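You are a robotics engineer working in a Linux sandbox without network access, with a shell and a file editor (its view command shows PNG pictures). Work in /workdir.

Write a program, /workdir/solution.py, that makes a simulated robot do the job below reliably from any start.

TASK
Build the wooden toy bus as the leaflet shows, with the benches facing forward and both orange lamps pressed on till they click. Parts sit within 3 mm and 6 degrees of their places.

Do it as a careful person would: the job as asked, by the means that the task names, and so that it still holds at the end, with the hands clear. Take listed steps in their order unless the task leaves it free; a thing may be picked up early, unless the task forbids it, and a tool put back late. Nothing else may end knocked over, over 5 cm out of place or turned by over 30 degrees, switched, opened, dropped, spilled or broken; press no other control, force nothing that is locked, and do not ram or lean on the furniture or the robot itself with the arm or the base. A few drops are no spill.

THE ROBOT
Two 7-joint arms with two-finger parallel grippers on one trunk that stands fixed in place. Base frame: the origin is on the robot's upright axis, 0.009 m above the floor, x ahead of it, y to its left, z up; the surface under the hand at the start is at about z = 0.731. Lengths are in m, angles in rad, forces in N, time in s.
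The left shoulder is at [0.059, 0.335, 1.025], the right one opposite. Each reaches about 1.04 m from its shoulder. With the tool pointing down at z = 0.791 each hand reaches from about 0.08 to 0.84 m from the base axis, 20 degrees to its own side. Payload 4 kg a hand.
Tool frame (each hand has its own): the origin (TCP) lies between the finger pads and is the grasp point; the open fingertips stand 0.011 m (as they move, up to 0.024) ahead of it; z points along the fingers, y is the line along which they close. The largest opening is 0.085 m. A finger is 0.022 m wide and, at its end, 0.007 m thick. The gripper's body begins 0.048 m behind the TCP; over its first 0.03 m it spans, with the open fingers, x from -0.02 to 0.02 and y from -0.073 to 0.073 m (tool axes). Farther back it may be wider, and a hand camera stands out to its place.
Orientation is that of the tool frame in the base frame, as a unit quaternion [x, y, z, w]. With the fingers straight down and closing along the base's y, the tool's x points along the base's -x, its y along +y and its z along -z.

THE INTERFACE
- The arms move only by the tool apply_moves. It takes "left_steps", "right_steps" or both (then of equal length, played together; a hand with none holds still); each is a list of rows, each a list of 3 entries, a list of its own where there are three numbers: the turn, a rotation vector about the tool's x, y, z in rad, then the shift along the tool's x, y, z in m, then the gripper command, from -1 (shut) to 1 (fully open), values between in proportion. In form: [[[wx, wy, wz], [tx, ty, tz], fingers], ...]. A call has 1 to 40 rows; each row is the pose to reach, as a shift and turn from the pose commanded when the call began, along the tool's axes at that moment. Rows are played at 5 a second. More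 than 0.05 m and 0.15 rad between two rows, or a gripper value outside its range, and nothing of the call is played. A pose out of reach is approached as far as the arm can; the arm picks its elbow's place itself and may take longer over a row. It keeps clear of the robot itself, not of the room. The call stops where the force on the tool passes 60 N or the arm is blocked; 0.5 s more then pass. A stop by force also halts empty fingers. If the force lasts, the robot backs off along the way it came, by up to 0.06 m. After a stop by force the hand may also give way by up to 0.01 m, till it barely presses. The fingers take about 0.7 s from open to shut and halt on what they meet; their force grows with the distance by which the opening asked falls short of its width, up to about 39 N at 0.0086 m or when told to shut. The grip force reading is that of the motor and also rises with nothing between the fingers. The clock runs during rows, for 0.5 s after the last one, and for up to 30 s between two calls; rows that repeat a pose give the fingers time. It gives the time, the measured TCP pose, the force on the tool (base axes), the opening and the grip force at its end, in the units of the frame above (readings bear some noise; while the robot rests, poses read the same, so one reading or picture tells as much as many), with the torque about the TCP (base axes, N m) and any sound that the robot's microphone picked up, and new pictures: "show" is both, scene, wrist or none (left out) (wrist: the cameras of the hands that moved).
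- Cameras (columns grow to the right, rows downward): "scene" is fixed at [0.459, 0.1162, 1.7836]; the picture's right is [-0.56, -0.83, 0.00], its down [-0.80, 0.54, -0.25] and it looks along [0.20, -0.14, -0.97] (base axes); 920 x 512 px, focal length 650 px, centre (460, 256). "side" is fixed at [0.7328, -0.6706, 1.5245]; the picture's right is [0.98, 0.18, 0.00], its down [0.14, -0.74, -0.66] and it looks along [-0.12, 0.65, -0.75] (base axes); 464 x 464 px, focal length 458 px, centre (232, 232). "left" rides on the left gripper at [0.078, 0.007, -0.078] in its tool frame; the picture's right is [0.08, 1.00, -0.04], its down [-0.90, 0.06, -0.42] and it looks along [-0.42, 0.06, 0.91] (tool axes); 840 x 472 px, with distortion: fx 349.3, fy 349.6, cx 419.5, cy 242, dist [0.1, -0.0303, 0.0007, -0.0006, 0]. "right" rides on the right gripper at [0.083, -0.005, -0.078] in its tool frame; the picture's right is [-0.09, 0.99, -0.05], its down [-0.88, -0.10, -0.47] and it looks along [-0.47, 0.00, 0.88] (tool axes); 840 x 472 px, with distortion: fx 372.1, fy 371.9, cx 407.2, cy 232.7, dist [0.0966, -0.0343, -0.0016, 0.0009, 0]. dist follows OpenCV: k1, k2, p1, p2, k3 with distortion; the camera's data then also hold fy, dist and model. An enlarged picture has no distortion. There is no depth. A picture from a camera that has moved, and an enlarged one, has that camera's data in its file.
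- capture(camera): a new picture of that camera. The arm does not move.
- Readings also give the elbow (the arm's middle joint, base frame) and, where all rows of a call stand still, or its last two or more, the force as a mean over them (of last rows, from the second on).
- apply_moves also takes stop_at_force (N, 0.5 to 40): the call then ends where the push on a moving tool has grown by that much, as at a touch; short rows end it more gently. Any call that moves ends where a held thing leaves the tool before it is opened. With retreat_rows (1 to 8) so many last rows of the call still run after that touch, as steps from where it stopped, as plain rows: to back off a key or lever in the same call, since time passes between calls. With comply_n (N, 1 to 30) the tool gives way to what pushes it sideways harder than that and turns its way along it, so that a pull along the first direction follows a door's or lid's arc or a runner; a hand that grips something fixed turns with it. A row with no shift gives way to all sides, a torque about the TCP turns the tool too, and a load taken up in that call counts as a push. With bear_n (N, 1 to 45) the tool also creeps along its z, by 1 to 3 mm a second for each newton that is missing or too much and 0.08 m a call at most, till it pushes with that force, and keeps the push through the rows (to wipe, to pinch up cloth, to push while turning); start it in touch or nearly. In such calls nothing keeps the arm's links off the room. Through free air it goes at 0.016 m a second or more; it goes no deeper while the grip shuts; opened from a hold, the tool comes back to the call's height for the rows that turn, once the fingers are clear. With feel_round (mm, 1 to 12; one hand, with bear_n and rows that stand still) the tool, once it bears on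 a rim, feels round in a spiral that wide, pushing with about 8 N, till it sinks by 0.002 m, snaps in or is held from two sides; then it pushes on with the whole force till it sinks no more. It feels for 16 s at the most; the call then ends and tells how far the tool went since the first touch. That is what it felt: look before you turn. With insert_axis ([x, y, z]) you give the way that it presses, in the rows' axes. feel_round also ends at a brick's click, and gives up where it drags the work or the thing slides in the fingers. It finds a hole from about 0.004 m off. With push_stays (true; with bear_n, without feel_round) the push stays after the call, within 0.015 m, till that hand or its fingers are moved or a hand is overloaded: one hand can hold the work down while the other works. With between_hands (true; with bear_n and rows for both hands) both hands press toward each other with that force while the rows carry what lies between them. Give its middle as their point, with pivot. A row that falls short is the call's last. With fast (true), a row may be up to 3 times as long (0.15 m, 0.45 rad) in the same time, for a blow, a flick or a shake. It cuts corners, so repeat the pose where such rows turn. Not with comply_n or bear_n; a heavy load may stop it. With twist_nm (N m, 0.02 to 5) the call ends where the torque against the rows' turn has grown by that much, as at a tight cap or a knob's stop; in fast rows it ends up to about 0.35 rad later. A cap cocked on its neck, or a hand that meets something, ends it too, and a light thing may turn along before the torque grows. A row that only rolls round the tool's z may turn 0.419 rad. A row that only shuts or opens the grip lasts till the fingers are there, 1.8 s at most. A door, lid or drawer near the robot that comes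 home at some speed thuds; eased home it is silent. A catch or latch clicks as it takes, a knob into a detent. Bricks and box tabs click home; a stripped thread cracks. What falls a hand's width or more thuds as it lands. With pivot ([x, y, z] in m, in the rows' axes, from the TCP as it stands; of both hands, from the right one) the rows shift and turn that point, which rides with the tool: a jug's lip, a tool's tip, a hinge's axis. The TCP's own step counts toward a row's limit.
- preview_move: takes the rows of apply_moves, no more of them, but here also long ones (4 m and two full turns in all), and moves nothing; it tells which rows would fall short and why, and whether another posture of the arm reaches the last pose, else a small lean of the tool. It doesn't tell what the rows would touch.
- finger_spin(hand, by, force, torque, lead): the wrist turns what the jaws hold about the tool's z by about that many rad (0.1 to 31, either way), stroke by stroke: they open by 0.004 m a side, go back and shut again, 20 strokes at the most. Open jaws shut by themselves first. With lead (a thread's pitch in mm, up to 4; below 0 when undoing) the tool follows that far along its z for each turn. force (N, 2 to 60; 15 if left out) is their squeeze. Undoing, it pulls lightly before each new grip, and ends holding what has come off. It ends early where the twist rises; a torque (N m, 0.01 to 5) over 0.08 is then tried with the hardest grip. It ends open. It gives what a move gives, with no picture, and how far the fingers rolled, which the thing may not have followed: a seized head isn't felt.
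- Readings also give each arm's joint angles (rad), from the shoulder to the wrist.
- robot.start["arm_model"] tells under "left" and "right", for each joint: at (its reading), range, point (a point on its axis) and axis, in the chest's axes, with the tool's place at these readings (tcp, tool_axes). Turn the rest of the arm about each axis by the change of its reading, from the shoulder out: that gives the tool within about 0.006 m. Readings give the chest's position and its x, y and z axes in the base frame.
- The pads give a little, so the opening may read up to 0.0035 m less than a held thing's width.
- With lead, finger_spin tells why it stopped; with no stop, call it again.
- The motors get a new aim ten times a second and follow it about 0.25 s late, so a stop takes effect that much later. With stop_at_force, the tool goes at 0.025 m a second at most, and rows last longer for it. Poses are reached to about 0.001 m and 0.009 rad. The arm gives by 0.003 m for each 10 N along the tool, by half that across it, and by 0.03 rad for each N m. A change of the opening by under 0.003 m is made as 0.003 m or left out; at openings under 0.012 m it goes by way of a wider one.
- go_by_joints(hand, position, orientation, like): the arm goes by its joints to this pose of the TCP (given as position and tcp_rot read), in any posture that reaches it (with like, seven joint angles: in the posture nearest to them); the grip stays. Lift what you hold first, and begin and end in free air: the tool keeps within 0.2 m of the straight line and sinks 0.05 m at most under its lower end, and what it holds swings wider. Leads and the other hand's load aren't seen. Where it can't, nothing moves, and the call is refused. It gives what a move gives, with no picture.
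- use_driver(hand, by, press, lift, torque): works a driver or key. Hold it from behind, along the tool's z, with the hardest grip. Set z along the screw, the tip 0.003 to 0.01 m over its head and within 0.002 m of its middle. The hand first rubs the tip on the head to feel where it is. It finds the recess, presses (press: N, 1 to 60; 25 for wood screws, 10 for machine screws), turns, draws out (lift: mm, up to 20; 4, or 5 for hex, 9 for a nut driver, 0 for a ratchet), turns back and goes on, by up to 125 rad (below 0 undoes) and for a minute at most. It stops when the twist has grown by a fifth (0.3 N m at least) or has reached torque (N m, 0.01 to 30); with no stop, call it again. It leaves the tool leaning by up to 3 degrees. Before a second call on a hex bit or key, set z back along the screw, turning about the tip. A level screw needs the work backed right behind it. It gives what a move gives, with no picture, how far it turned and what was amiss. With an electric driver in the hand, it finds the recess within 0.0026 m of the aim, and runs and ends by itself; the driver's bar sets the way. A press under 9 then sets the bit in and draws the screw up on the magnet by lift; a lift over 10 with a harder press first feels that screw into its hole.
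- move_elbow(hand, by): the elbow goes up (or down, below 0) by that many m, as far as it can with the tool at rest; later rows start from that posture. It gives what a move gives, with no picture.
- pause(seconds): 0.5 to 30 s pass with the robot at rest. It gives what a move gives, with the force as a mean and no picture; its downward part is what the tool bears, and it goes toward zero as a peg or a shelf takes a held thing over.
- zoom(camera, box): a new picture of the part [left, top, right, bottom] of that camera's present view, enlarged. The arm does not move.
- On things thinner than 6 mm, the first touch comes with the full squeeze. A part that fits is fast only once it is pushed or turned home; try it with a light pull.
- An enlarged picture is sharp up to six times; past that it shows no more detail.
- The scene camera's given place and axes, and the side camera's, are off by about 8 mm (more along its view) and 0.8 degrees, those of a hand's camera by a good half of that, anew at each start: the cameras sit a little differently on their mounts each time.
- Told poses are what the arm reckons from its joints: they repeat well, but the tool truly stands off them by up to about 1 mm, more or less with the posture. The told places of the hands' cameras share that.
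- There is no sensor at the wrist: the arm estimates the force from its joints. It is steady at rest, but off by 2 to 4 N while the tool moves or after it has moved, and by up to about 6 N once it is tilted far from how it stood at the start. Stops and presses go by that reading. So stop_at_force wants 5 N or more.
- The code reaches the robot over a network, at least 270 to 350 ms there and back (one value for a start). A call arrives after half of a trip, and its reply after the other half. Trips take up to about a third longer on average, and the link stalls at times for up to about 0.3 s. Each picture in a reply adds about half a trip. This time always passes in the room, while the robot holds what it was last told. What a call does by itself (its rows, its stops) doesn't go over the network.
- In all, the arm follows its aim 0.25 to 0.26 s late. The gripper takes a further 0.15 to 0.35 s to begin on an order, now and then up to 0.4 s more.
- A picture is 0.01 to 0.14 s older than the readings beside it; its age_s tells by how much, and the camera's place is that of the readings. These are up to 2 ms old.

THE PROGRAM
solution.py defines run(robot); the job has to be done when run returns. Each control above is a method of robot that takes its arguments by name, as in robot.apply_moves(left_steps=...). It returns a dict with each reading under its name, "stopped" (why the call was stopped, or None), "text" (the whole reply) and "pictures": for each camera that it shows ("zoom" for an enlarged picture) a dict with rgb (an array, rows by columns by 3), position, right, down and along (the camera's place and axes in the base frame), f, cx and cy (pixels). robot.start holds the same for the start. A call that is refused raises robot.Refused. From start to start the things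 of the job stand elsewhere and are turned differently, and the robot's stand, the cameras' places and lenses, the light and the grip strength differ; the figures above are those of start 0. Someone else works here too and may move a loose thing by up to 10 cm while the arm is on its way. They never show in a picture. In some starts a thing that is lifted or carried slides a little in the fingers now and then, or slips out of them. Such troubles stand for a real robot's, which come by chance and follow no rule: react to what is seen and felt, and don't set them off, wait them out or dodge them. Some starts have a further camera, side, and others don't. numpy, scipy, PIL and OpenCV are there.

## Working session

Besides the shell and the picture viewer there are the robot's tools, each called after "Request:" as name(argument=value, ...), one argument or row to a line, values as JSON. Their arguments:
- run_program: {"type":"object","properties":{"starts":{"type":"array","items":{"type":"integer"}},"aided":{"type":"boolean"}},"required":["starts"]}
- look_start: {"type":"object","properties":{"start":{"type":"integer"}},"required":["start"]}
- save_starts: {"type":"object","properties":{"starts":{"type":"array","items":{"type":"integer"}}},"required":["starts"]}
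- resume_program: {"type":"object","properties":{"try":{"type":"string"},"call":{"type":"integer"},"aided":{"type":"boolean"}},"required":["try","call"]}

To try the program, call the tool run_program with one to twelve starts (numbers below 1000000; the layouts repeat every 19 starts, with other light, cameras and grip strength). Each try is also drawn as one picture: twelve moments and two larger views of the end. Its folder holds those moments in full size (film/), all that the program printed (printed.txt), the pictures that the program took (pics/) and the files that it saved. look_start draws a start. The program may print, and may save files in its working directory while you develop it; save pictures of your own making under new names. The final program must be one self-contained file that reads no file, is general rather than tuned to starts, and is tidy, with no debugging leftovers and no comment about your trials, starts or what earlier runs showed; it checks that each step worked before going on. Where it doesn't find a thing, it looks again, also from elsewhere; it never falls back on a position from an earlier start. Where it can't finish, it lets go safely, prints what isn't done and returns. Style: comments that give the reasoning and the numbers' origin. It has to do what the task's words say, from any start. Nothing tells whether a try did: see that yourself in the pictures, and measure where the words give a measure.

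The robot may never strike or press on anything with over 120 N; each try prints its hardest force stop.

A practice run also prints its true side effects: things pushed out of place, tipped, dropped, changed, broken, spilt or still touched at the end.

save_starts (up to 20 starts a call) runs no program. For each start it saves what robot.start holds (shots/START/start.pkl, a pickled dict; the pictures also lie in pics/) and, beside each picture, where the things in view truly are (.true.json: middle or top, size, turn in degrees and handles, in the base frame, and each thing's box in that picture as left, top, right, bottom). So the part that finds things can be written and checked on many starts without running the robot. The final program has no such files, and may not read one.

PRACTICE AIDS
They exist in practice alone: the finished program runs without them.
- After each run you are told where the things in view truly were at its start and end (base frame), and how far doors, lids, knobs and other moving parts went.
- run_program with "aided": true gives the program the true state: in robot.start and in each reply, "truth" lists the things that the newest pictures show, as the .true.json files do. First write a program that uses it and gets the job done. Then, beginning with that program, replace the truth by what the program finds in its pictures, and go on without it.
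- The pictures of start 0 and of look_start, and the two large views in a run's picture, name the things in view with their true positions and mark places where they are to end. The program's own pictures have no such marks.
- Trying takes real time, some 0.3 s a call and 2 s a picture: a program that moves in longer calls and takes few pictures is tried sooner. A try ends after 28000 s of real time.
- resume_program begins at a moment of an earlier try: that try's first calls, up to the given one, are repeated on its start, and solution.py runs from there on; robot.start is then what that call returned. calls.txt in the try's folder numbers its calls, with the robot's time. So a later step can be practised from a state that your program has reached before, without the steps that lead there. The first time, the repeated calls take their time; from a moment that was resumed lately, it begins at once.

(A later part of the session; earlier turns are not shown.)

```bash
cd /workdir && sed -n 1601,2060p solution.py
```

```text
LONGEST = 0.727  # From shoulder to wrist, with the elbow all but straight.
LIFT = 0.02  # Frees a part from the rack.
SPARE = 0.016  # So much wider than a part the fingers open, which leaves room for errors.


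@functools.cache
def grips(part, scale):
    """Each hold from all sides in steps of 15 degrees, with the camera on either side."""
    cloud, found = scale * part.shape.cloud, []
    for hold, step, roll in itertools.product(part.holds, (*range(24), 0.5, -0.5), (1, -1)):
        point, axis, width, bite, cost = hold
        width = width * MM * scale
        ahead = rotation(axis * step * np.pi / 12) @ (np.cross(axis, Y) if axis[2] else -Z)
        axes = np.column_stack([np.cross(roll * axis, ahead), roll * axis, ahead])
        # What lies low on the table can only be had with the pads' ends or corners.
        for aside, depth, extra in ((0, bite, 0), (0, bite / 2, 0.5), (5, 4.5, 0.7), (-5, 4.5, 0.7),
                                    (7.5, 2, 1.5), (-7.5, 2, 1.5)):
            if width < WIDEST - 2.5 * MM:
                pose = frame(axes, np.array(point) * MM * scale
                             - axes @ (aside * MM, 0, fingertip(width) - depth * MM))
                if hand(pose, width + 3 * MM).clearance(cloud) > 0.5 * MM:
                    found.append(Grip(cost + extra, pose, width))
    return found


class Obstacles:
    """The surfaces of all things but those left out, as points sorted by height."""

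    def __init__(self, place, *left_out):
        self.bodies = bodies = place.without(*left_out)
        points = np.vstack([np.zeros(3), *(body.cloud() for body in bodies)])
        self.points = points[np.argsort(points[:, 2])]
        self.columns = self.points.T.copy()
        self.table = place.table
        self.top = max((body.corners()[:, 2].max() for body in bodies if body.shape is not LEAFLET),
                       default=place.table)

    def gaps(self, body):
        """How near each block of the body comes to any thing, up to 10 mm."""
        gaps = []
        for block in body.shape.blocks:
            corners = body.world(block.corners)
            low, high = corners.min(axis=0) - 0.01, corners.max(axis=0) + 0.01
            layer = slice(*np.searchsorted(self.columns[2], (low[2], high[2])))
            x, y, _ = self.columns[:, layer]
            near = self.points[layer][(x > low[0]) & (x < high[0]) & (y > low[1]) & (y < high[1])]
            gaps.append(block.distance(body.local(near)).min(initial=0.01) if len(near) else 0.01)
        return np.array(gaps)

    def room(self, pose, opening):
        """What the hand has to spare, beyond 1 mm at the fingers and 4 mm elsewhere."""
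        body = hand(pose, opening)
        margins = np.array([MM if block.middle[2] > -0.02 else 4 * MM for block in body.shape.blocks])
        lowest = np.array([(block.corners @ pose[2, :3]).min() for block in body.shape.blocks])
        if pose[2, 3] + (lowest - margins).min() < self.table:
            return -1.0
        return (self.gaps(body) - margins).min()

    def hidden(self, body, pose):
        """The share of the body that the things hide from the camera of a hand at the pose."""
        points, eye = body.world(body.shape.skin[::len(body.shape.skin) // 30]), apply(pose, EYE)
        return np.any([other.hides(points, eye) for other in self.bodies], axis=0).mean()

    def passable(self, pose, opening, load):
        """Whether the hand stays clear, and what it carries (bodies in the tool frame)."""
        return self.room(pose, opening) > 0 and all(
            self.gaps(body).min() > 3.5 * MM for body in moved(load, pose))

    def open_way(self, path, opening, load):
        """Whether a way up is passable all along; over its first stretch the load is still in its place.

        It is tried every 7 mm, so that not even the edge of a board can lie between two steps.
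        """
        lift, *rest = (straight(start, end, 7 * MM) for start, end in zip(path[:-FAR], path[1:]))
        return (all(self.passable(pose, opening, load) for pose in itertools.chain(path[1:], *rest))
                and all(self.room(pose, opening) > -0.5 * MM for pose in lift))


def way_up(arm, low, lift, height):
    """Straight up by lift, then back along the tool, which keeps the place in the camera's view."""
    path = [low, shifted(low, lift * Z)]
    stretch = max(0.7, arm.stretch(path[1]))
    while len(path) < -FAR or path[-1][2, 3] < height:
        pose = shifted(path[-1], 0.03 * (-low[:3, 2] if len(path) < -FAR else Z))
        inward = unit((arm.shoulder - apply(pose, arm.wrist)) * (1, 1, 0))
        pose = shifted(pose, 1.2 * max(0.0, arm.stretch(pose) - stretch) * inward)
        path.append(shifted(pose, np.clip(NEAREST - apply(pose, arm.wrist)[0], 0, 0.03) * X))
    return path


def cheapest(bounds, evaluate, near_enough=0.1):
    """The cheapest result over an array's indices; none can cost less than its bound."""
    best = None
    for index in zip(*np.unravel_index(np.argsort(bounds, axis=None), bounds.shape)):
        if bounds[index] >= (best.cost - near_enough if best else np.inf):
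            break
        result = evaluate(*index)
        if result and (not best or result.cost < best.cost):
            best = result
    return best


class Station:
    """A place at which a part is taken or left, and the routes to it by arm and grip.

    The part goes straight up or down by lift, and the fingers open wider than it by spare.
    With a swivel, they come at it askew by that angle, and turn it as they close.
    """

    def __init__(self, part, arms, choices, obstacles, body, lift, spare, swivel=0.0):
        self.arms, self.grips, self.obstacles, self.body = arms, choices, obstacles, body
        self.lift, self.spare, self.swivel, self.routes = lift, spare, swivel, {}
        poses = np.array(part.alike(spun(body.middle, swivel) @ body.pose))
        self.bodies = [body.at(pose) for pose in poses]
        tools = poses @ np.array([grip.pose for grip in choices])[:, None]
        lowest = np.array([(hand(np.eye(4), grip.width).shape.corners @ row[:, 2, :3].T).min(axis=0)
                           for grip, row in zip(choices, tools)]) + tools[..., 2, 3]
        lean, slant = np.arccos(-tools[..., 2, 2].clip(-1, 1)), np.abs(tools[..., 2, 1])
        possible = (lean < STEEPEST) & (lowest > obstacles.table + MM) & (
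            slant < np.minimum(0.6, slant.min(axis=1, keepdims=True) + 0.1))
        # An upright tool, level fingers, a steep view, a bent arm and little turning are surest.
        flat = np.maximum(0, np.arccos(-tools[..., 2, :3] @ SIGHT) - 0.7)
        self.costs = np.zeros((len(arms), *lean.shape))
        for costs, arm in zip(self.costs, arms):
            wrists = tools[..., :3, :3] @ arm.wrist + tools[..., :3, 3]
            stretch = length(wrists + lift * Z - arm.shoulder)
            turning = length((tools - arm.pose)[..., :3, 0])
            costs[:] = np.where(
                possible & (stretch < LONGEST) & (wrists[..., 0] > NEAREST),
                0.8 * lean + 2 * slant + 2.5 * flat ** 2 + 4 * np.maximum(0, stretch - 0.66)
                + 0.08 * turning, np.inf)
        self.bounds = self.costs.min(axis=2)

    def headroom(self):
        """How much further than lift the part can go straight up before it hooks under something."""
        body, gaps = self.body, self.obstacles.gaps
        squeeze = min(0, gaps(body).min()) - 1.5 * MM  # What it leans on may seem to cut into it.
        hooked = (extra for extra in np.arange(0.003, 0.08, 0.006)
                  if gaps(body.centred(body.middle + (self.lift + extra) * Z)).min() < squeeze)
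        return next(hooked, np.inf)

    def route(self, a, g):
        """The best route for the arm and the grip with these numbers, or None."""
        if (a, g) not in self.routes:
            best = cheapest(self.costs[a, g], lambda i: self.trace(
                self.arms[a], self.grips[g], self.bodies[i], self.costs[a, g, i]),
                0.1 if len(self.bodies) <= 2 else 0.4)
            self.routes[a, g], self.bounds[a, g] = best, best.cost if best else np.inf
        return self.routes[a, g]

    def any_route(self):
        return cheapest(self.bounds, self.route, np.inf)

    def trace(self, arm, grip, body, cost):
        """The route on which hand and part stay clear and the joints in range, or None."""
        obstacles, low = self.obstacles, body.pose @ grip.pose
        load = [body.at(inverse(grip.pose))] if grip.width else []
        if obstacles.room(low, grip.width) < 0:
            return None
        for spare in (self.spare, self.spare / 2, 0.005):
            opening = min(WIDEST, grip.width + max(spare, 0.005))
            room = obstacles.room(low, opening)
            if room > 3 * MM:
                break
        if self.swivel:
            room = min(room, hand(low, opening).clearance(self.body.cloud()) - 2 * MM)
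        cost += 60 * max(0, 5 * MM - room) + 25 * (grip.width + self.spare - opening)
        lowest = min(thing.corners()[:, 2].min() for thing in (body, hand(low, opening)))
        height = obstacles.top + 0.03 + low[2, 3] - lowest
        postures = arm.postures(low) if room > 0 else []
        for extra in (0, 0.03, 0.08):
            if not postures or extra and extra > self.headroom:
                break
            path = way_up(arm, low, self.lift + extra, height)
            rows = straight(low, path[1]) + path[2:]
            passed = next(filter(None, (arm.rehearse(joints, rows) for joints in postures[:3])), None)
            if passed and obstacles.open_way(path, opening, load):
                cost += 4 * extra + max(0, 0.45 - min(map(arm.slack, passed)))
                cost += 3 * sum(np.abs(path[-1] - pose).max() < 0.15 for pose in arm.barred)
                path.reverse()
                cost += sum(max(0, obstacles.hidden(body, path[stage]) - 0.6) for stage in (FAR, NEAR))
                return Route(cost, arm, body, path, passed[-1], opening)
        return None


def connect(start, end, final):
    """The best plan from one station to the other, or None."""
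    prices = np.add.outer([0.15 * arm.parked for arm in start.arms], [grip.cost for grip in start.grips])

    def evaluate(a, g):
        put = end.route(a, g)
        pick = put and start.route(a, g)
        return pick and Plan(prices[a, g] + pick.cost + put.cost, start.arms[a], start.grips[g],
                             pick, put, final)

    return cheapest(prices + start.bounds + end.bounds, evaluate)


def free_spots(place, part, obstacles, goal):
    """Places on the table with room for the part and the hand, those nearest the goal first."""
    grid = lattice(np.arange(0.3, 0.9, 0.02), np.arange(-0.7, 0.7, 0.02))
    room = cKDTree(obstacles.points[::3, :2]).query(grid)[0] - part.shape.radius
    spots = []
    for i in np.argsort(length(grid - goal[:2]) - 3 * np.minimum(room, 0.05)):
        if (room[i] > 0.012 and place.inland(grid[i]) > 0.05 + part.shape.radius / 2
                and all(length(grid[i] - spot) > 0.06 for spot in spots)):
            spots.append(grid[i])
            yield grid[i]


def first_move(stations):
    """The first move of the cheapest chain from the first station to the last, or None."""
    last = len(stations) - 1
    prices = np.array([grip.cost + 2 for grip in stations[0].grips])  # Each move has its risk.
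    while True:
        bounds = np.array([(station.bounds + prices / 2).ravel() for station in stations])
        totals, onward = dijkstra(np.array([(row + bounds).min(axis=1) for row in bounds]),
                                  indices=last, return_predecessors=True)
        if np.isinf(totals[0]):
            return None
        # A move that proves impossible leaves no finite bound, so the next chain avoids it.
        plans, here = [], 0
        while here != last and all(plans):
            plans.append(connect(stations[here], stations[onward[here]], onward[here] == last))
            here = onward[here]
        if all(plans):
            return plans[0]


def plan_move(place, arms, name, former=None):
    """A plan that takes the part to its seat; failing that, to where it can be gripped anew.

    A former plan's place for that is tried first. As a last resort the plan only picks the
    part up; where not even that can be done, there is none. A held part stays in its grip.
    """
    part, seat, obstacles = PARTS[name], place.seat(name), Obstacles(place, name)
    held = [Grip(3.0, inverse(body.pose), arm.width) for arm in arms for body in arm.load]
    choices = held + grips(part, place.scale)
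    station = functools.partial(Station, part, arms, choices, obstacles)
    target = station(seat, part.depth + 0.008, 0.008)
    futile = place.handled[name] // 3  # After three moves in vain, other places and headings are tried.

    def sources():
        if held:
            source, a = station(seat, 0, 0), int(not arms[0].load)
            source.bounds[:] = np.inf
            source.bounds[a, 0], source.routes[a, 0] = 0, Route(0, arms[a], seat, [], None, 0)
            yield source
            return
        # Seen a hair too low, a part must not lose the grip for which it was laid down.
        body, lenient = place.things[name], Obstacles(place, name)
        lenient.table -= np.clip(place.table - body.corners()[:, 2].min(), 0, MM) + 0.2 * MM
        lift = max(LIFT, target.lift - length(body.middle - seat.middle))
        yield Station(part, arms, choices, lenient, body, lift, SPARE)
        if place.freedom(name) is STANDING:
            yield from (station(body, LIFT, 0.05, angle) for angle in (0.35, -0.35, 0.7, -0.7))

    def spots(source):
        """Places on the table between the arms that bring and fetch the part."""
        if former and former.put and not former.final and obstacles.gaps(former.put.body).min() > 0.008:
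            yield former.put.body.middle[:2]
        goal = (source.any_route().arm.shoulder + target.any_route().arm.shoulder) / 2 + 0.42 * X
        yield from itertools.islice(free_spots(place, part, obstacles, goal), futile, futile + 10)

    def stopovers(spot):
        """The part at that spot, on each of its sides and in eight headings."""
        lying = [part.lying(rest, place.table, place.scale) for rest in part.rests]
        return [station(body.at(turn(angle * Z, (*spot, 0)) @ body.pose), LIFT, SPARE)
                for body in lying for angle in np.arange(8) * np.pi / 4 + 0.3 * futile]

    if not target.any_route():
        raise Setback(f"no grip can seat the {name}")
    resort = None
    for source in filter(Station.any_route, sources()):
        relays = (first_move([source, *stopovers(spot), target]) for spot in spots(source))
        plan = connect(source, target, True) or next(filter(None, relays), None)
        if plan or held:
            return plan
        resort = resort or connect(source, source, False)._replace(put=None)
    return resort


def plan_touch(place, arms, name, points):
    """A route that puts the shut fingertips on one of the part's points, the earlier the better."""
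    body = place.things[name]
    tips = [Grip(0.05 * i, inverse(body.pose) @ turn(lean, point) @ downward(yaw, fingertip(0) * Z), 0)
            for i, point in enumerate(points) for lean in 0.35 * np.array([0 * Y, -Y, -2 * Y, X, -X])
            for yaw in np.arange(12) * np.pi / 6]
    station = Station(PARTS[name], arms, tips, Obstacles(place, name), body, 0.012, 0)
    prices = np.array([tip.cost for tip in tips])

    def evaluate(a, g):
        route = station.route(a, g)
        return route and route._replace(cost=route.cost + prices[g], opening=0)

    route = cheapest(station.bounds + prices, evaluate)
    if not route:
        raise Setback(f"no hand reaches the {name}")
    return route


def plan_slide(place, name, arm, tool):
    """A shift of the part, and of the tool that presses on it, to where it can be gripped."""
    part, body, obstacles = PARTS[name], place.things[name], Obstacles(place, name)
    tree, squeeze = cKDTree(obstacles.points[:, :2]), min(0, obstacles.gaps(body).min()) - MM

    def free(shift):
        there = shifted(tool, shift)
        return (arm.stretch(there) < max(0.69, arm.stretch(tool)) and apply(there, arm.wrist)[0] > NEAREST
                and obstacles.gaps(body.centred(body.middle + shift)).min() > squeeze
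                and obstacles.room(there, 0) > 0 and place.inland(body.middle + shift) > 0.02)

    def merit(shift):
        room = tree.query((body.cloud() + shift)[:, :2])[0].min()
        return min(room, place.inland(body.middle + shift) - 0.02, 0.04) - 0.1 * length(shift)

    def grippable(shift):
        there = body.centred(body.middle + shift)
        return Station(part, [arm], grips(part, place.scale), obstacles, there, LIFT, SPARE).any_route()

    lines = [np.outer(np.arange(0.004, 0.13, 0.004), rotation(i * np.pi / 12 * Z) @ X) for i in range(24)]
    shifts = sorted((shift for line in lines for shift in list(itertools.takewhile(free, line))[:2:-5]),
                    key=merit, reverse=True)
    # Failing that, a shift may still topple a part that leans, or gain room for the next shift.
    helpful = (shift for shift in shifts if name in place.askew or merit(shift) > merit(0 * X))
    chosen = next(itertools.chain(filter(grippable, shifts), helpful), None)
    if chosen is None:
        raise Setback(f"no grip fits the {name} as it lies")
    return chosen


# ---------------------------------------------------------------------------
# Getting about. Only one arm works at a time; the other waits beside its shoulder.
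# ---------------------------------------------------------------------------

# Out of the other arm's way and of the scene camera's, with the last joint near its middle.
PARKING = {"left": downward(3.0, (0.25, 0.6, 1.05)), "right": downward(1.5, (0.25, -0.6, 1.05))}


def corrected(route, low):
    """The route moved so that it ends at low, as long as that is about what was planned."""
    change = twist_between(route.path[-1], low)
    if length(change[:3]) > 0.012 or length(change[3:]) > 0.12:
        raise Setback("things have shifted since the move was planned")
    return route._replace(path=[nudged(pose, change) for pose in route.path])


class Pilot:
    """Takes the hands from place to place above the things on the table."""

    def __init__(self, arms, place):
        self.arms, self.place = arms, place

    def travel(self, arm, pose, joints):
        """Go straight if that ends in the wanted posture, else by joints."""
        obstacles = Obstacles(self.place)

        def clear(poses):
            return all(obstacles.passable(pose, arm.width, arm.load) for pose in poses)

        rows = straight(arm.aim, pose)
        passed = arm.rehearse(arm.joints, rows)
        if passed and np.abs(passed[-1] - joints).max() < 0.3 and clear(rows[1:]):
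            arm.go(rows)
            return
        # The joints take the hand along an arc; if that is not clear, it is drawn in and up.
        for detour in (0, 0.04, 0.1, 0.2):
            middle = (arm.joints + joints) / 2
            halfway = arm.forward(middle)[0]
            via = shifted(halfway, detour * (Z - 0.7 * X))
            passed = arm.rehearse(middle, straight(halfway, via))
            if (passed and clear(arm.forward(between)[0] for end in (arm.joints, joints)
                                 for between in np.linspace(passed[-1], end, 8, endpoint=False))
                    and (not detour or arm.swing(via, passed[-1])) and arm.swing(pose, joints)):
                return
        arm.barred.append(pose)
        raise NoWay(f"the {arm.side} arm found no way")

    def park(self, but=None):
        for arm in self.arms:
            if arm is not but and not arm.parked:
                arm.rise()
                self.travel(arm, PARKING[arm.side], arm.postures(PARKING[arm.side])[0])
                arm.parked = True

    def send(self, arm, pose, joints):
        self.park(but=arm)
        arm.rise()
        arm.parked = False
        self.travel(arm, pose, joints)

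    def descend(self, route, stage):
        """Go down the route to that stage, joining it on the way if the hand is close to it."""
        arm, path = route.arm, route.path[:stage + 1]
        offsets = np.array([twist_between(arm.aim, pose) for pose in path])
        nearest = length(offsets[:, :3]).argmin()
        rows = straight(arm.aim, path[nearest]) + path[nearest + 1:]
        if (length(offsets[nearest, :3]) > 0.04 or length(offsets[nearest, 3:]) > 0.3
                or not arm.rehearse(arm.joints, rows + route.path[stage + 1:])):
            self.send(arm, path[0], route.joints)
            rows = path
        if not arm.load and abs(route.opening - arm.opening) > MM:
            arm.opening = route.opening
            rows += path[-1:] * (6 - len(rows))  # The fingers take up to 1.4 s.
        arm.way_back = route.path[::-1]
        arm.go(rows)

    def look_from(self, camera, point, distance, yaw, leans):
        """Aim a hand's camera at the point, with the first lean that the arm can take, if any."""
        arm, obstacles = camera.arm, Obstacles(self.place)
        bearing = np.arctan2(*(point - arm.shoulder)[1::-1])
        for further, lean in itertools.product((0, 0.08), leans):
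            axes = turn(bearing * Z) @ turn(-lean * Y) @ downward(yaw)
            # A little above the picture's middle, the fingers are out of the way.
            aim = (distance + further) * (Z - 0.13 * Y)
            pose = shifted(axes, point - apply(axes @ camera.carried, aim))
            postures = arm.postures(pose)
            if (postures and apply(pose, arm.wrist)[0] > NEAREST - 0.05
                    and obstacles.passable(shifted(pose, -0.03 * Z), arm.width, arm.load)):
                with contextlib.suppress(NoWay):
                    self.send(arm, pose, postures[0])
                    return True
        return False


# ---------------------------------------------------------------------------
# The job
# ---------------------------------------------------------------------------

LEANS = (0.3, 0.1, 0.5, -0.2, 0.7)  # Of the tool, for looking down; the camera leans 0.45 against it.
# Distance, yaw and leans for calibrating: only views that differ in all three tell the errors apart.
STANDS = ((0.38, 1.5, (0.3, 0.1, 0.5)), (0.27, 3.1, (0.1, 0.3)), (0.34, 4.6, (0.65, 0.45, 0.2)))
PECKS = ((0, 0), (2, 0), (-2, 0), (0, 0), (0, 2), (0, -2), (4, 0), (-4, 0))  # In mm.
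ATTEMPTS = 16  # For each part; one that has to be gripped anew takes two.


class Builder:
    def __init__(self, robot):
        self.arms = [Arm(robot, side) for side in ("left", "right")]
        self.cameras = {arm: Camera(robot, arm.side, arm) for arm in self.arms}
        self.scene = Camera(robot, "scene")
        self.place = Workplace()
        self.pilot = Pilot(self.arms, self.place)

    # -- Looking around --

    def first_look(self):
        """Find table, chassis and leaflet roughly, so that the hands can move about."""
        place = self.place
        for camera in (self.scene, *self.cameras.values()):
            camera.mount = np.eye(4)
            camera.balance(place.table_colour([camera.view_of(camera.first)]), TABLE_GREEN)
        self.pilot.park()
        view = self.scene.shoot()
        place.find_table(view)
        views = itertools.chain([view], self.sweep())
        chassis = next(filter(None, map(place.find_chassis, views)), None)
        if chassis is None:
            raise Setback("the chassis is not to be seen")
```

```bash
cd /workdir && sed -n 2061,2504p solution.py
```

```text
        place.things["chassis"] = chassis
        place.find_leaflet(view)
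        paper = view.sample(view.rgb, view.skin(place.things["leaflet"], [])[0])
        if len(paper):
            self.scene.balance(np.percentile(paper, 70, axis=0), np.ones(3))

    def measure_chassis(self):
        """Measure the table's height, the kit's size and the cameras' errors on the chassis."""
        place, chassis = self.place, self.place.things["chassis"]
        scene = self.scene.shoot()
        shots = [(self.scene, scene)]
        for arm in self.arms[::-1]:
            camera = self.cameras[arm]
            views = [camera.shoot() for stand in STANDS
                     if self.pilot.look_from(camera, chassis.middle, *stand)]
            if views:
                camera.balance(place.table_colour(views), place.table_colour([scene]))
            shots += [(camera, view) for view in views]
        self.pilot.park()
        shots.insert(0, (self.scene, self.scene.shoot()))  # Tells whether the chassis stood still.
        sightings = []
        for camera, view in shots:
            score, (found,) = locate([chassis], view, [], FLOATING, 0.05)
            if score > FAINT:
                sightings.append((camera, view, found))
        # A view that takes the rear for the front is outvoted.
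        forward = sum(found.pose[:3, 0] for _, _, found in sightings)
        sightings = [sighting for sighting in sightings if sighting[2].pose[:3, 0] @ forward > 0]
        if len({camera for camera, _, _ in sightings}) < 3:
            raise Setback("not all cameras find the chassis")
        chassis = place.things["chassis"] = calibrate(sightings)
        place.scale, place.table = chassis.scale, chassis.pose[2, 3] - chassis.scale * DECK_HEIGHT
        place.find_table(scene)
        place.find_leaflet(scene)

    def get_bearings(self):
        for _ in range(3):
            try:
                self.first_look()
                self.measure_chassis()
                self.take_stock()
                return
            except Setback as setback:
                print(f"Looking again: {setback}.")
        raise Impasse("the workplace could not be made out")

    def nearest_camera(self, point):
        return self.cameras[min(self.arms, key=lambda arm: length(point - arm.shoulder))]

    def sweep(self, centre=(0.6, 0, 0)):
        """Views of the whole table from the hands' cameras, those around the centre first."""
        level = self.place.table
        grid = lattice((0.52, 0.76), np.linspace(-0.54, 0.54, 5), [level])
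        for point in (np.array([*centre[:2], level]), *grid[np.argsort(length(grid - centre))]):
            camera = self.nearest_camera(point)
            if self.pilot.look_from(camera, point, 0.38, 3.1, LEANS):
                yield camera.shoot()

    def survey(self):
        """Find all things anew in the scene camera; gives its picture."""
        place = self.place
        self.pilot.park()
        views = self.scene.overview()
        place.follow("chassis", views[:1])
        place.find_rack(views)
        for name in place.loose():
            place.find_part(name, views)
        return views[0]

    def take_stock(self):
        """Find the whole kit; what the scene camera misses, with the hands' cameras."""
        place = self.place
        self.survey()
        missing = [name for name in place.loose() if name not in place.things]
        for view in self.sweep() if missing else ():
            if "rack" not in place.things:
                place.find_rack([view])
            missing = [name for name in missing
                       if name in place.loose() and place.find_part(name, [view]) < SURE]
            if not missing:
                break

    def look_closely(self, name, spot):
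        """Views of a spot the size of the part, from 0.3 m: above it, and 20 degrees to either side."""
        camera = self.nearest_camera(spot)
        aside = np.cross(Z, unit((spot - camera.arm.shoulder) * (1, 1, 0)))
        rim = spot + (PARTS[name].shape.radius + 0.04) * np.array([X, -X, Y, -Y])
        views = [camera.shoot(rim) for offset in (-0.11, 0, 0.11)
                 if self.pilot.look_from(camera, spot + offset * aside, 0.3, 3.1, LEANS)]
        views = views or [self.scene.shoot(rim)]
        self.place.refit(views)
        return views

    def track_down(self, name):
        """Find a lost part: look closely at each spot where it may be, the likeliest first."""
        place, visited = self.place, []
        for view in itertools.chain([self.survey()], self.sweep(place.last_seen)):
            place.find_part(name, [view])
            spots = [place.things.pop(name).middle] if name in place.things else []
            spots += itertools.islice(place.suspects(name, view), 1 if visited else 3)
            spots.insert(2, place.landing(name, place.last_seen + Z, place.last_seen))
            for spot in spots:
                for _ in range(2):  # A faint likeness earns a second look, aimed at it.
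                    if all(length(spot - other) > 0.02 for other in visited):
                        visited.append(spot)
                        score, found = place.examine(name, spot, self.look_closely(name, spot))
                        if name in place.things:
                            return
                        spot = found.middle if score > FAINT else spot
        raise Impasse(f"the {name} is nowhere to be seen")

    # -- Taking and setting down --

    def slide(self, name):
        """Draw a part into the open under the shut fingertips, which hold better than the table."""
        place, body = self.place, self.place.things[name]
        points, _ = body.skin_from(body.middle + Z)
        points = points[np.argsort(length((points - body.middle)[:, :2]))]
        route = plan_touch(place, self.arms, name, points[:len(points) // 2:len(points) // 24 + 1])
        arm, low = route.arm, route.path[-1]
        shift = plan_slide(place, name, arm, low)
        self.pilot.descend(route, NEAR)
        place.lose(name)
        place.last_seen = body.middle + shift
        arm.play(straight(arm.aim, low, 2 * MM), stop_at_force=6)
        arm.wipe([arm.aim] * 4 + straight(arm.aim, shifted(arm.aim, shift), 4 * MM), 6)
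        arm.way_back = way_up(arm, arm.pose, 0.05, route.path[0][2, 3])
        arm.rise()

    def plan_pick(self, name, former=None):
        plan = plan_move(self.place, self.arms, name, former)
        if not plan:
            self.slide(name)
            raise Setback(f"the fingers had no room at the {name}")
        return plan

    def approach(self, name):
        """Bring a hand over the part; gives a plan made from what its camera sees there."""
        place = self.place
        plan = self.plan_pick(name)
        for _ in range(4):
            arm, camera = plan.arm, self.cameras[plan.arm]
            self.pilot.descend(plan.pick, FAR)
            view = camera.shoot()
            place.watch(name, view)
            corners = place.things[name].corners()
            close = camera.shoot(np.vstack([corners + 0.015 * way for way in (X, -X, Y, -Y)]))
            if place.confirm(name, close):
                view = close
            elif place.find_part(name, [view]) < SURE:
                raise Setback(f"the {name} is not where it was")
            plan = self.plan_pick(name, plan)
            change = twist_between(arm.aim, plan.pick.path[FAR])
            unchanged = plan.arm is arm and length(change[:3]) < 0.03 and length(change[3:]) < 0.3
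            if view is close and unchanged:
                break
        return plan, view

    def pick(self, name):
        """Take the part; gives the plan by which it was taken."""
        place = self.place
        plan, far = self.approach(name)
        arm, route, body, others = plan.arm, plan.pick, place.things[name], place.without(name)
        self.pilot.descend(route, NEAR)
        near = self.cameras[arm].shoot(body.corners())
        found, = fit([body], [far, near], others, place.freedom(name), 3 * MM)
        # Where its neighbours hide the part, it will do that they are in their places.
        witnesses = [found] if near.extent([found], others) > 40 else others
        if edge_agreement(witnesses, [near], others) < FAINT and near.extent(witnesses, others) > 40:
            place.lose(name)
            raise Setback(f"the {name} is not where it was")
        place.things[name] = found
        low = found.pose @ inverse(body.pose) @ route.path[-1]
        floor = hand(low, plan.grip.width).corners()[:, 2].min() - place.table
        route = corrected(route, shifted(low, max(0, MM - floor) * Z))
        hover, low = route.path[HOVER:]
        arm.way_back = route.path[::-1]
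        if not arm.play(straight(arm.aim, hover, 0.005) + straight(hover, low, 0.005), stop_at_force=10):
            arm.barred.append(route.path[0])
            raise Setback(f"the fingers met something at the {name}")
        arm.set_opening(0)
        place.lose(name)
        if abs(arm.width - plan.grip.width) > 4 * MM:
            arm.set_opening(route.opening)
            raise Setback(f"the fingers did not close on the {name} as they should")
        place.held, arm.load = name, [found.at(inverse(plan.grip.pose))]
        arm.rise()
        return plan

    def measure_grip(self, arm):
        """See how the part truly sits in the fingers; gives the picture, blinded by the part."""
        view = self.cameras[arm].shoot()
        found = fit_in_hand(view.blinds.pop(), arm.pose, view, self.place.without())
        arm.load = moved([found], inverse(arm.pose))
        view.blinds.append(found)
        return view

    def let_go(self, arm, opening):
        self.place.held, arm.load = None, []
        arm.set_opening(max(opening, 0.0125))  # To a smaller one, the fingers go by way of a wider.

    def set_down(self, name, plan):
        """Lay the part on the table, to be gripped anew."""
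        arm, route, place = plan.arm, plan.put, self.place
        self.pilot.descend(route, FAR)
        place.watch(name, self.measure_grip(arm))
        if Obstacles(place).gaps(route.body).min() < 5 * MM:
            raise Setback(f"the place for the {name} is no longer free")
        route = corrected(route, route.body.pose @ inverse(arm.load[0].pose))
        self.pilot.descend(route, HOVER)
        arm.play(straight(arm.aim, route.path[-1], 2 * MM), stop_at_force=8)
        self.let_go(arm, route.opening)
        place.things[name] = route.body
        arm.rise()

    # -- Mounting --

    def look_past(self, arm, view, bodies):
        """A picture of the bodies from 0.14 m aside of the view, where most of them will show."""
        start, obstacles, others = arm.aim, Obstacles(self.place), self.place.without()

        def hidden(offset):
            aside = View(view.rgb, shifted(view.pose, offset), view.focal, view.centre,
                         moved(view.blinds, frame(origin=offset)))
            return -aside.extent(bodies, others)

        for offset in sorted((rotation(i * np.pi / 6 * Z) @ (0.14 * X) for i in range(12)), key=hidden):
            rows = straight(start, shifted(start, offset))
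            if (apply(rows[-1], arm.wrist)[0] > NEAREST and arm.rehearse(arm.joints, rows)
                    and all(obstacles.passable(pose, arm.width, arm.load) for pose in rows)):
                arm.go(rows)
                view = self.cameras[arm].shoot()
                arm.go(straight(arm.aim, start))
                break
        return view

    def measure_bus(self, name, arm, views, view):
        """Add the view to the views, and place the bus by what the part is to sit on."""
        place = self.place
        members = ["roof" if SEATS[name][2] == ROOF_TOP else "chassis"]
        if name == "roof":
            members += ["back panel", "windscreen"]
        bodies = place.bodies(members)
        if view.extent(bodies, place.without()) < 200:  # From above, the roof hides all below it.
            if views:
                return
            view = self.look_past(arm, view, bodies)
        views.append(view)
        if place.follow("chassis", views, members) < LIKELY:
            self.survey()
            raise Setback("the bus is not where it was")

    @staticmethod
    def feel_in(arm, low, depth):
        """Lower the hand to low; where the part lands on a rim, lift it and try a little aside.

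        The chamfers catch a part from 1.5 mm off, and the camera errs most along its line of
        sight. Feeling round under load would drag the bus along, as its wheels roll freely.
        """
        ahead = unit(low[:3, :3] @ SIGHT * (1, 1, 0))
        above = shifted(low, (depth + 4 * MM) * Z)
        arm.play(straight(arm.aim, above, 4 * MM), stop_at_force=12)
        for along, across in PECKS:
            offset = MM * (along * ahead + across * np.cross(Z, ahead))
            # Slow where a touch is to be expected. The ladder is left to sink the last 4 mm
            # by itself, since a push on it would lever the roof up.
            stages = [shifted(low, offset + height * Z) for height in
                      (depth + 4 * MM, depth - 5 * MM, 0.12 * depth, 0.04 * depth)]
            arm.play(stages[:1] * 2, stop_at_force=12)
            arm.play([pose for start, end, step in zip(stages, stages[1:], (MM, 3 * MM, MM))
                      for pose in straight(start, end, step)], stop_at_force=8)
            gap, before = arm.pose[2, 3] - low[2, 3], depth - 1.5 * MM
            while 0.2 * depth < gap < before - 2 * MM:  # It has entered, but binds.
                arm.bear_down(8)
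                gap, before = arm.pose[2, 3] - low[2, 3], gap
            if gap < 0.6 * depth:
                return True
            arm.go(straight(arm.aim, shifted(arm.aim, (depth + 4 * MM - gap) * Z), 8 * MM))
        return False

    def insert(self, name, plan):
        """Line the part up in pictures that show it together with the bus, and lower it by feel."""
        place, part, arm, route = self.place, PARTS[name], plan.arm, plan.put
        views = []
        for stage in (FAR, HOVER):
            self.pilot.descend(route, stage)
            self.measure_bus(name, arm, views, self.measure_grip(arm))
            seat = part.nearest_alike(place.seat(name).pose, route.body.pose)
            route = corrected(route, seat @ inverse(arm.load[0].pose))
        arm.way_back, arm.clicked = route.path[::-1], False
        if not self.feel_in(arm, route.path[-1], part.depth * place.scale):
            raise Setback(f"the {name} did not go in")
        self.let_go(arm, route.opening)
        place.things[name] = place.seat(name)
        arm.go(straight(arm.aim, route.path[HOVER], 0.008))
        return route

    def press(self, name):
        """If the part is a lamp, press it with the shut fingertips, harder and harder till it clicks."""
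        if PARTS[name] is not LAMP:
            return
        top = self.place.seat(name).world(LAMP.shape.corners[:, 2].max() * Z)
        route = plan_touch(self.place, self.arms, name, [top])
        self.pilot.descend(route, HOVER)
        arm = route.arm
        arm.clicked = False
        for force in (8, 18, 27, 36, 45, 45):  # Push fits take up to 45 N.
            arm.bear_down(force)
            if arm.clicked:
                break
        arm.rise()
        if not arm.clicked:
            raise Setback(f"the {name} did not click")

    def inspect(self, name, arm, route):
        """Make sure that the part sits in its place, from closer by if there is doubt."""
        views, pictures = [], []
        for stage in (FAR, NEAR):
            arm.go(straight(arm.aim, route.path[stage], 0.03))
            pictures.append(self.cameras[arm].shoot())
            self.measure_bus(name, arm, views, pictures[-1])
            if self.place.seated(name, list({*views, *pictures})):
                return
        raise Setback(f"the {name} does not sit in its place")

    def sits(self, name):
        """Whether the part is in its seat, by a close look from three sides."""
        return self.place.seated(name, self.look_closely(name, self.place.seat(name).middle))

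    def review(self):
        """Look over the whole bus; a part that has been knocked out of its seat counts as undone."""
        place, mounted = self.place, self.place.riders["chassis"]
        self.pilot.park()
        place.follow("chassis", [self.scene.shoot()])
        view = self.scene.shoot(np.vstack([body.corners() for body in place.bodies(mounted)]))
        place.refit([view])
        for name in [name for name in mounted if PARTS[name] is not LAMP]:  # The lamps hold fast.
            body, others = place.things[name], place.without(name)
            found = fit([body], [view], others, SNUG, 2 * MM)
            doubtful = view.share(body, others) > 0.3 and edge_agreement(found, [view], others) < LIKELY
            if doubtful and not self.sits(name):
                print(f"The {name} has left its seat.")
                mounted.remove(name)

    def check_hands(self):
        """Note it if a part has slipped out."""
        for arm in self.arms:
            if arm.load:
                self.place.last_seen = arm.pose[:3, 3]
                arm.set_opening(0)
                if arm.width < EMPTY:
                    self.place.held, arm.load = None, []

    def lay_down(self):
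        """Lower what a hand holds onto a free spot of the table, by touch, and let go."""
        for arm in self.arms:
            for body in arm.load:
                obstacles = Obstacles(self.place)
                spots = free_spots(self.place, body, obstacles, arm.shoulder + 0.5 * X)
                poses = (downward(yaw, (*spot, obstacles.top + 0.15))
                         for spot in spots for yaw in range(6))
                pose = next(filter(arm.postures, poses), None)
                if pose is None:
                    raise Setback("there is no room to lay a part down")
                self.pilot.send(arm, pose, arm.postures(pose)[0])
                arm.way_back, self.place.last_seen = [pose], pose[:3, 3]
                low = shifted(pose, (obstacles.table + 0.027 - pose[2, 3]) * Z)
                arm.play(straight(pose, low, 3 * MM), stop_at_force=8)
                self.let_go(arm, arm.width + 0.02)

    def mount(self, name):
        """Bring one part to its seat, whatever goes amiss on the way."""
        place, in_doubt, misses = self.place, False, 0
        for arm in self.arms:
            arm.barred.clear()
        for _ in range(ATTEMPTS):
            try:
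                if in_doubt:
                    self.check_hands()
                # After three misses in one grip, the part is laid down and gripped anew.
                plan = place.held and misses < 3 and plan_move(place, self.arms, name)
                if not plan:
                    self.lay_down()
                    if name not in place.things:
                        # What is lost over its seat may have dropped right into it.
                        offset = place.last_seen - place.seat(name).middle
                        if length(offset[:2]) < 0.04 and self.sits(name):
                            self.press(name)
                            return
                        self.track_down(name)
                    elif in_doubt:
                        self.survey()
                    misses = 0
                    plan = self.pick(name)
                in_doubt = False
                if not plan.put:
                    self.lay_down()
                    continue
                if not plan.final:
                    self.set_down(name, plan)
                    continue
                route = self.insert(name, plan)
                if not plan.arm.clicked:
                    self.inspect(name, plan.arm, route)
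                    self.press(name)
                return
            except Setback as setback:
                print(f"Looking again: {setback}.")
                in_doubt, misses = True, misses + 1
        raise Impasse(f"the {name} could not be mounted")

    def undone(self, names):
        return [name for name in names if name not in self.place.riders["chassis"]]

    def build(self, names):
        """Mount the parts in their order, and again those that do not stay."""
        for _ in range(3):
            for name in self.undone(names):
                self.mount(name)
                self.place.riders["chassis"].append(name)
            self.review()
            if not self.undone(names):
                return
        raise Impasse("parts keep leaving their seats")

    def finish(self):
        """Lay down what a hand still holds, and take the hands away."""
        self.check_hands()
        self.lay_down()
        self.pilot.park()


def run(robot):
    builder, order = Builder(robot), list(SEATS)
    try:
        builder.get_bearings()
        builder.build(order[:order.index("roof")])  # These are looked over before the roof hides them.
        builder.build(order)
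    except Exception as trouble:  # Whatever ends the work, the hands still have to let go safely.
        print(f"Stopped, as {trouble}. Not mounted: {', '.join(builder.undone(order)) or 'nothing'}.")
    try:
        builder.finish()
    except (Setback, robot.Refused) as trouble:
        print(f"The hands are not clear: {trouble}.")
```

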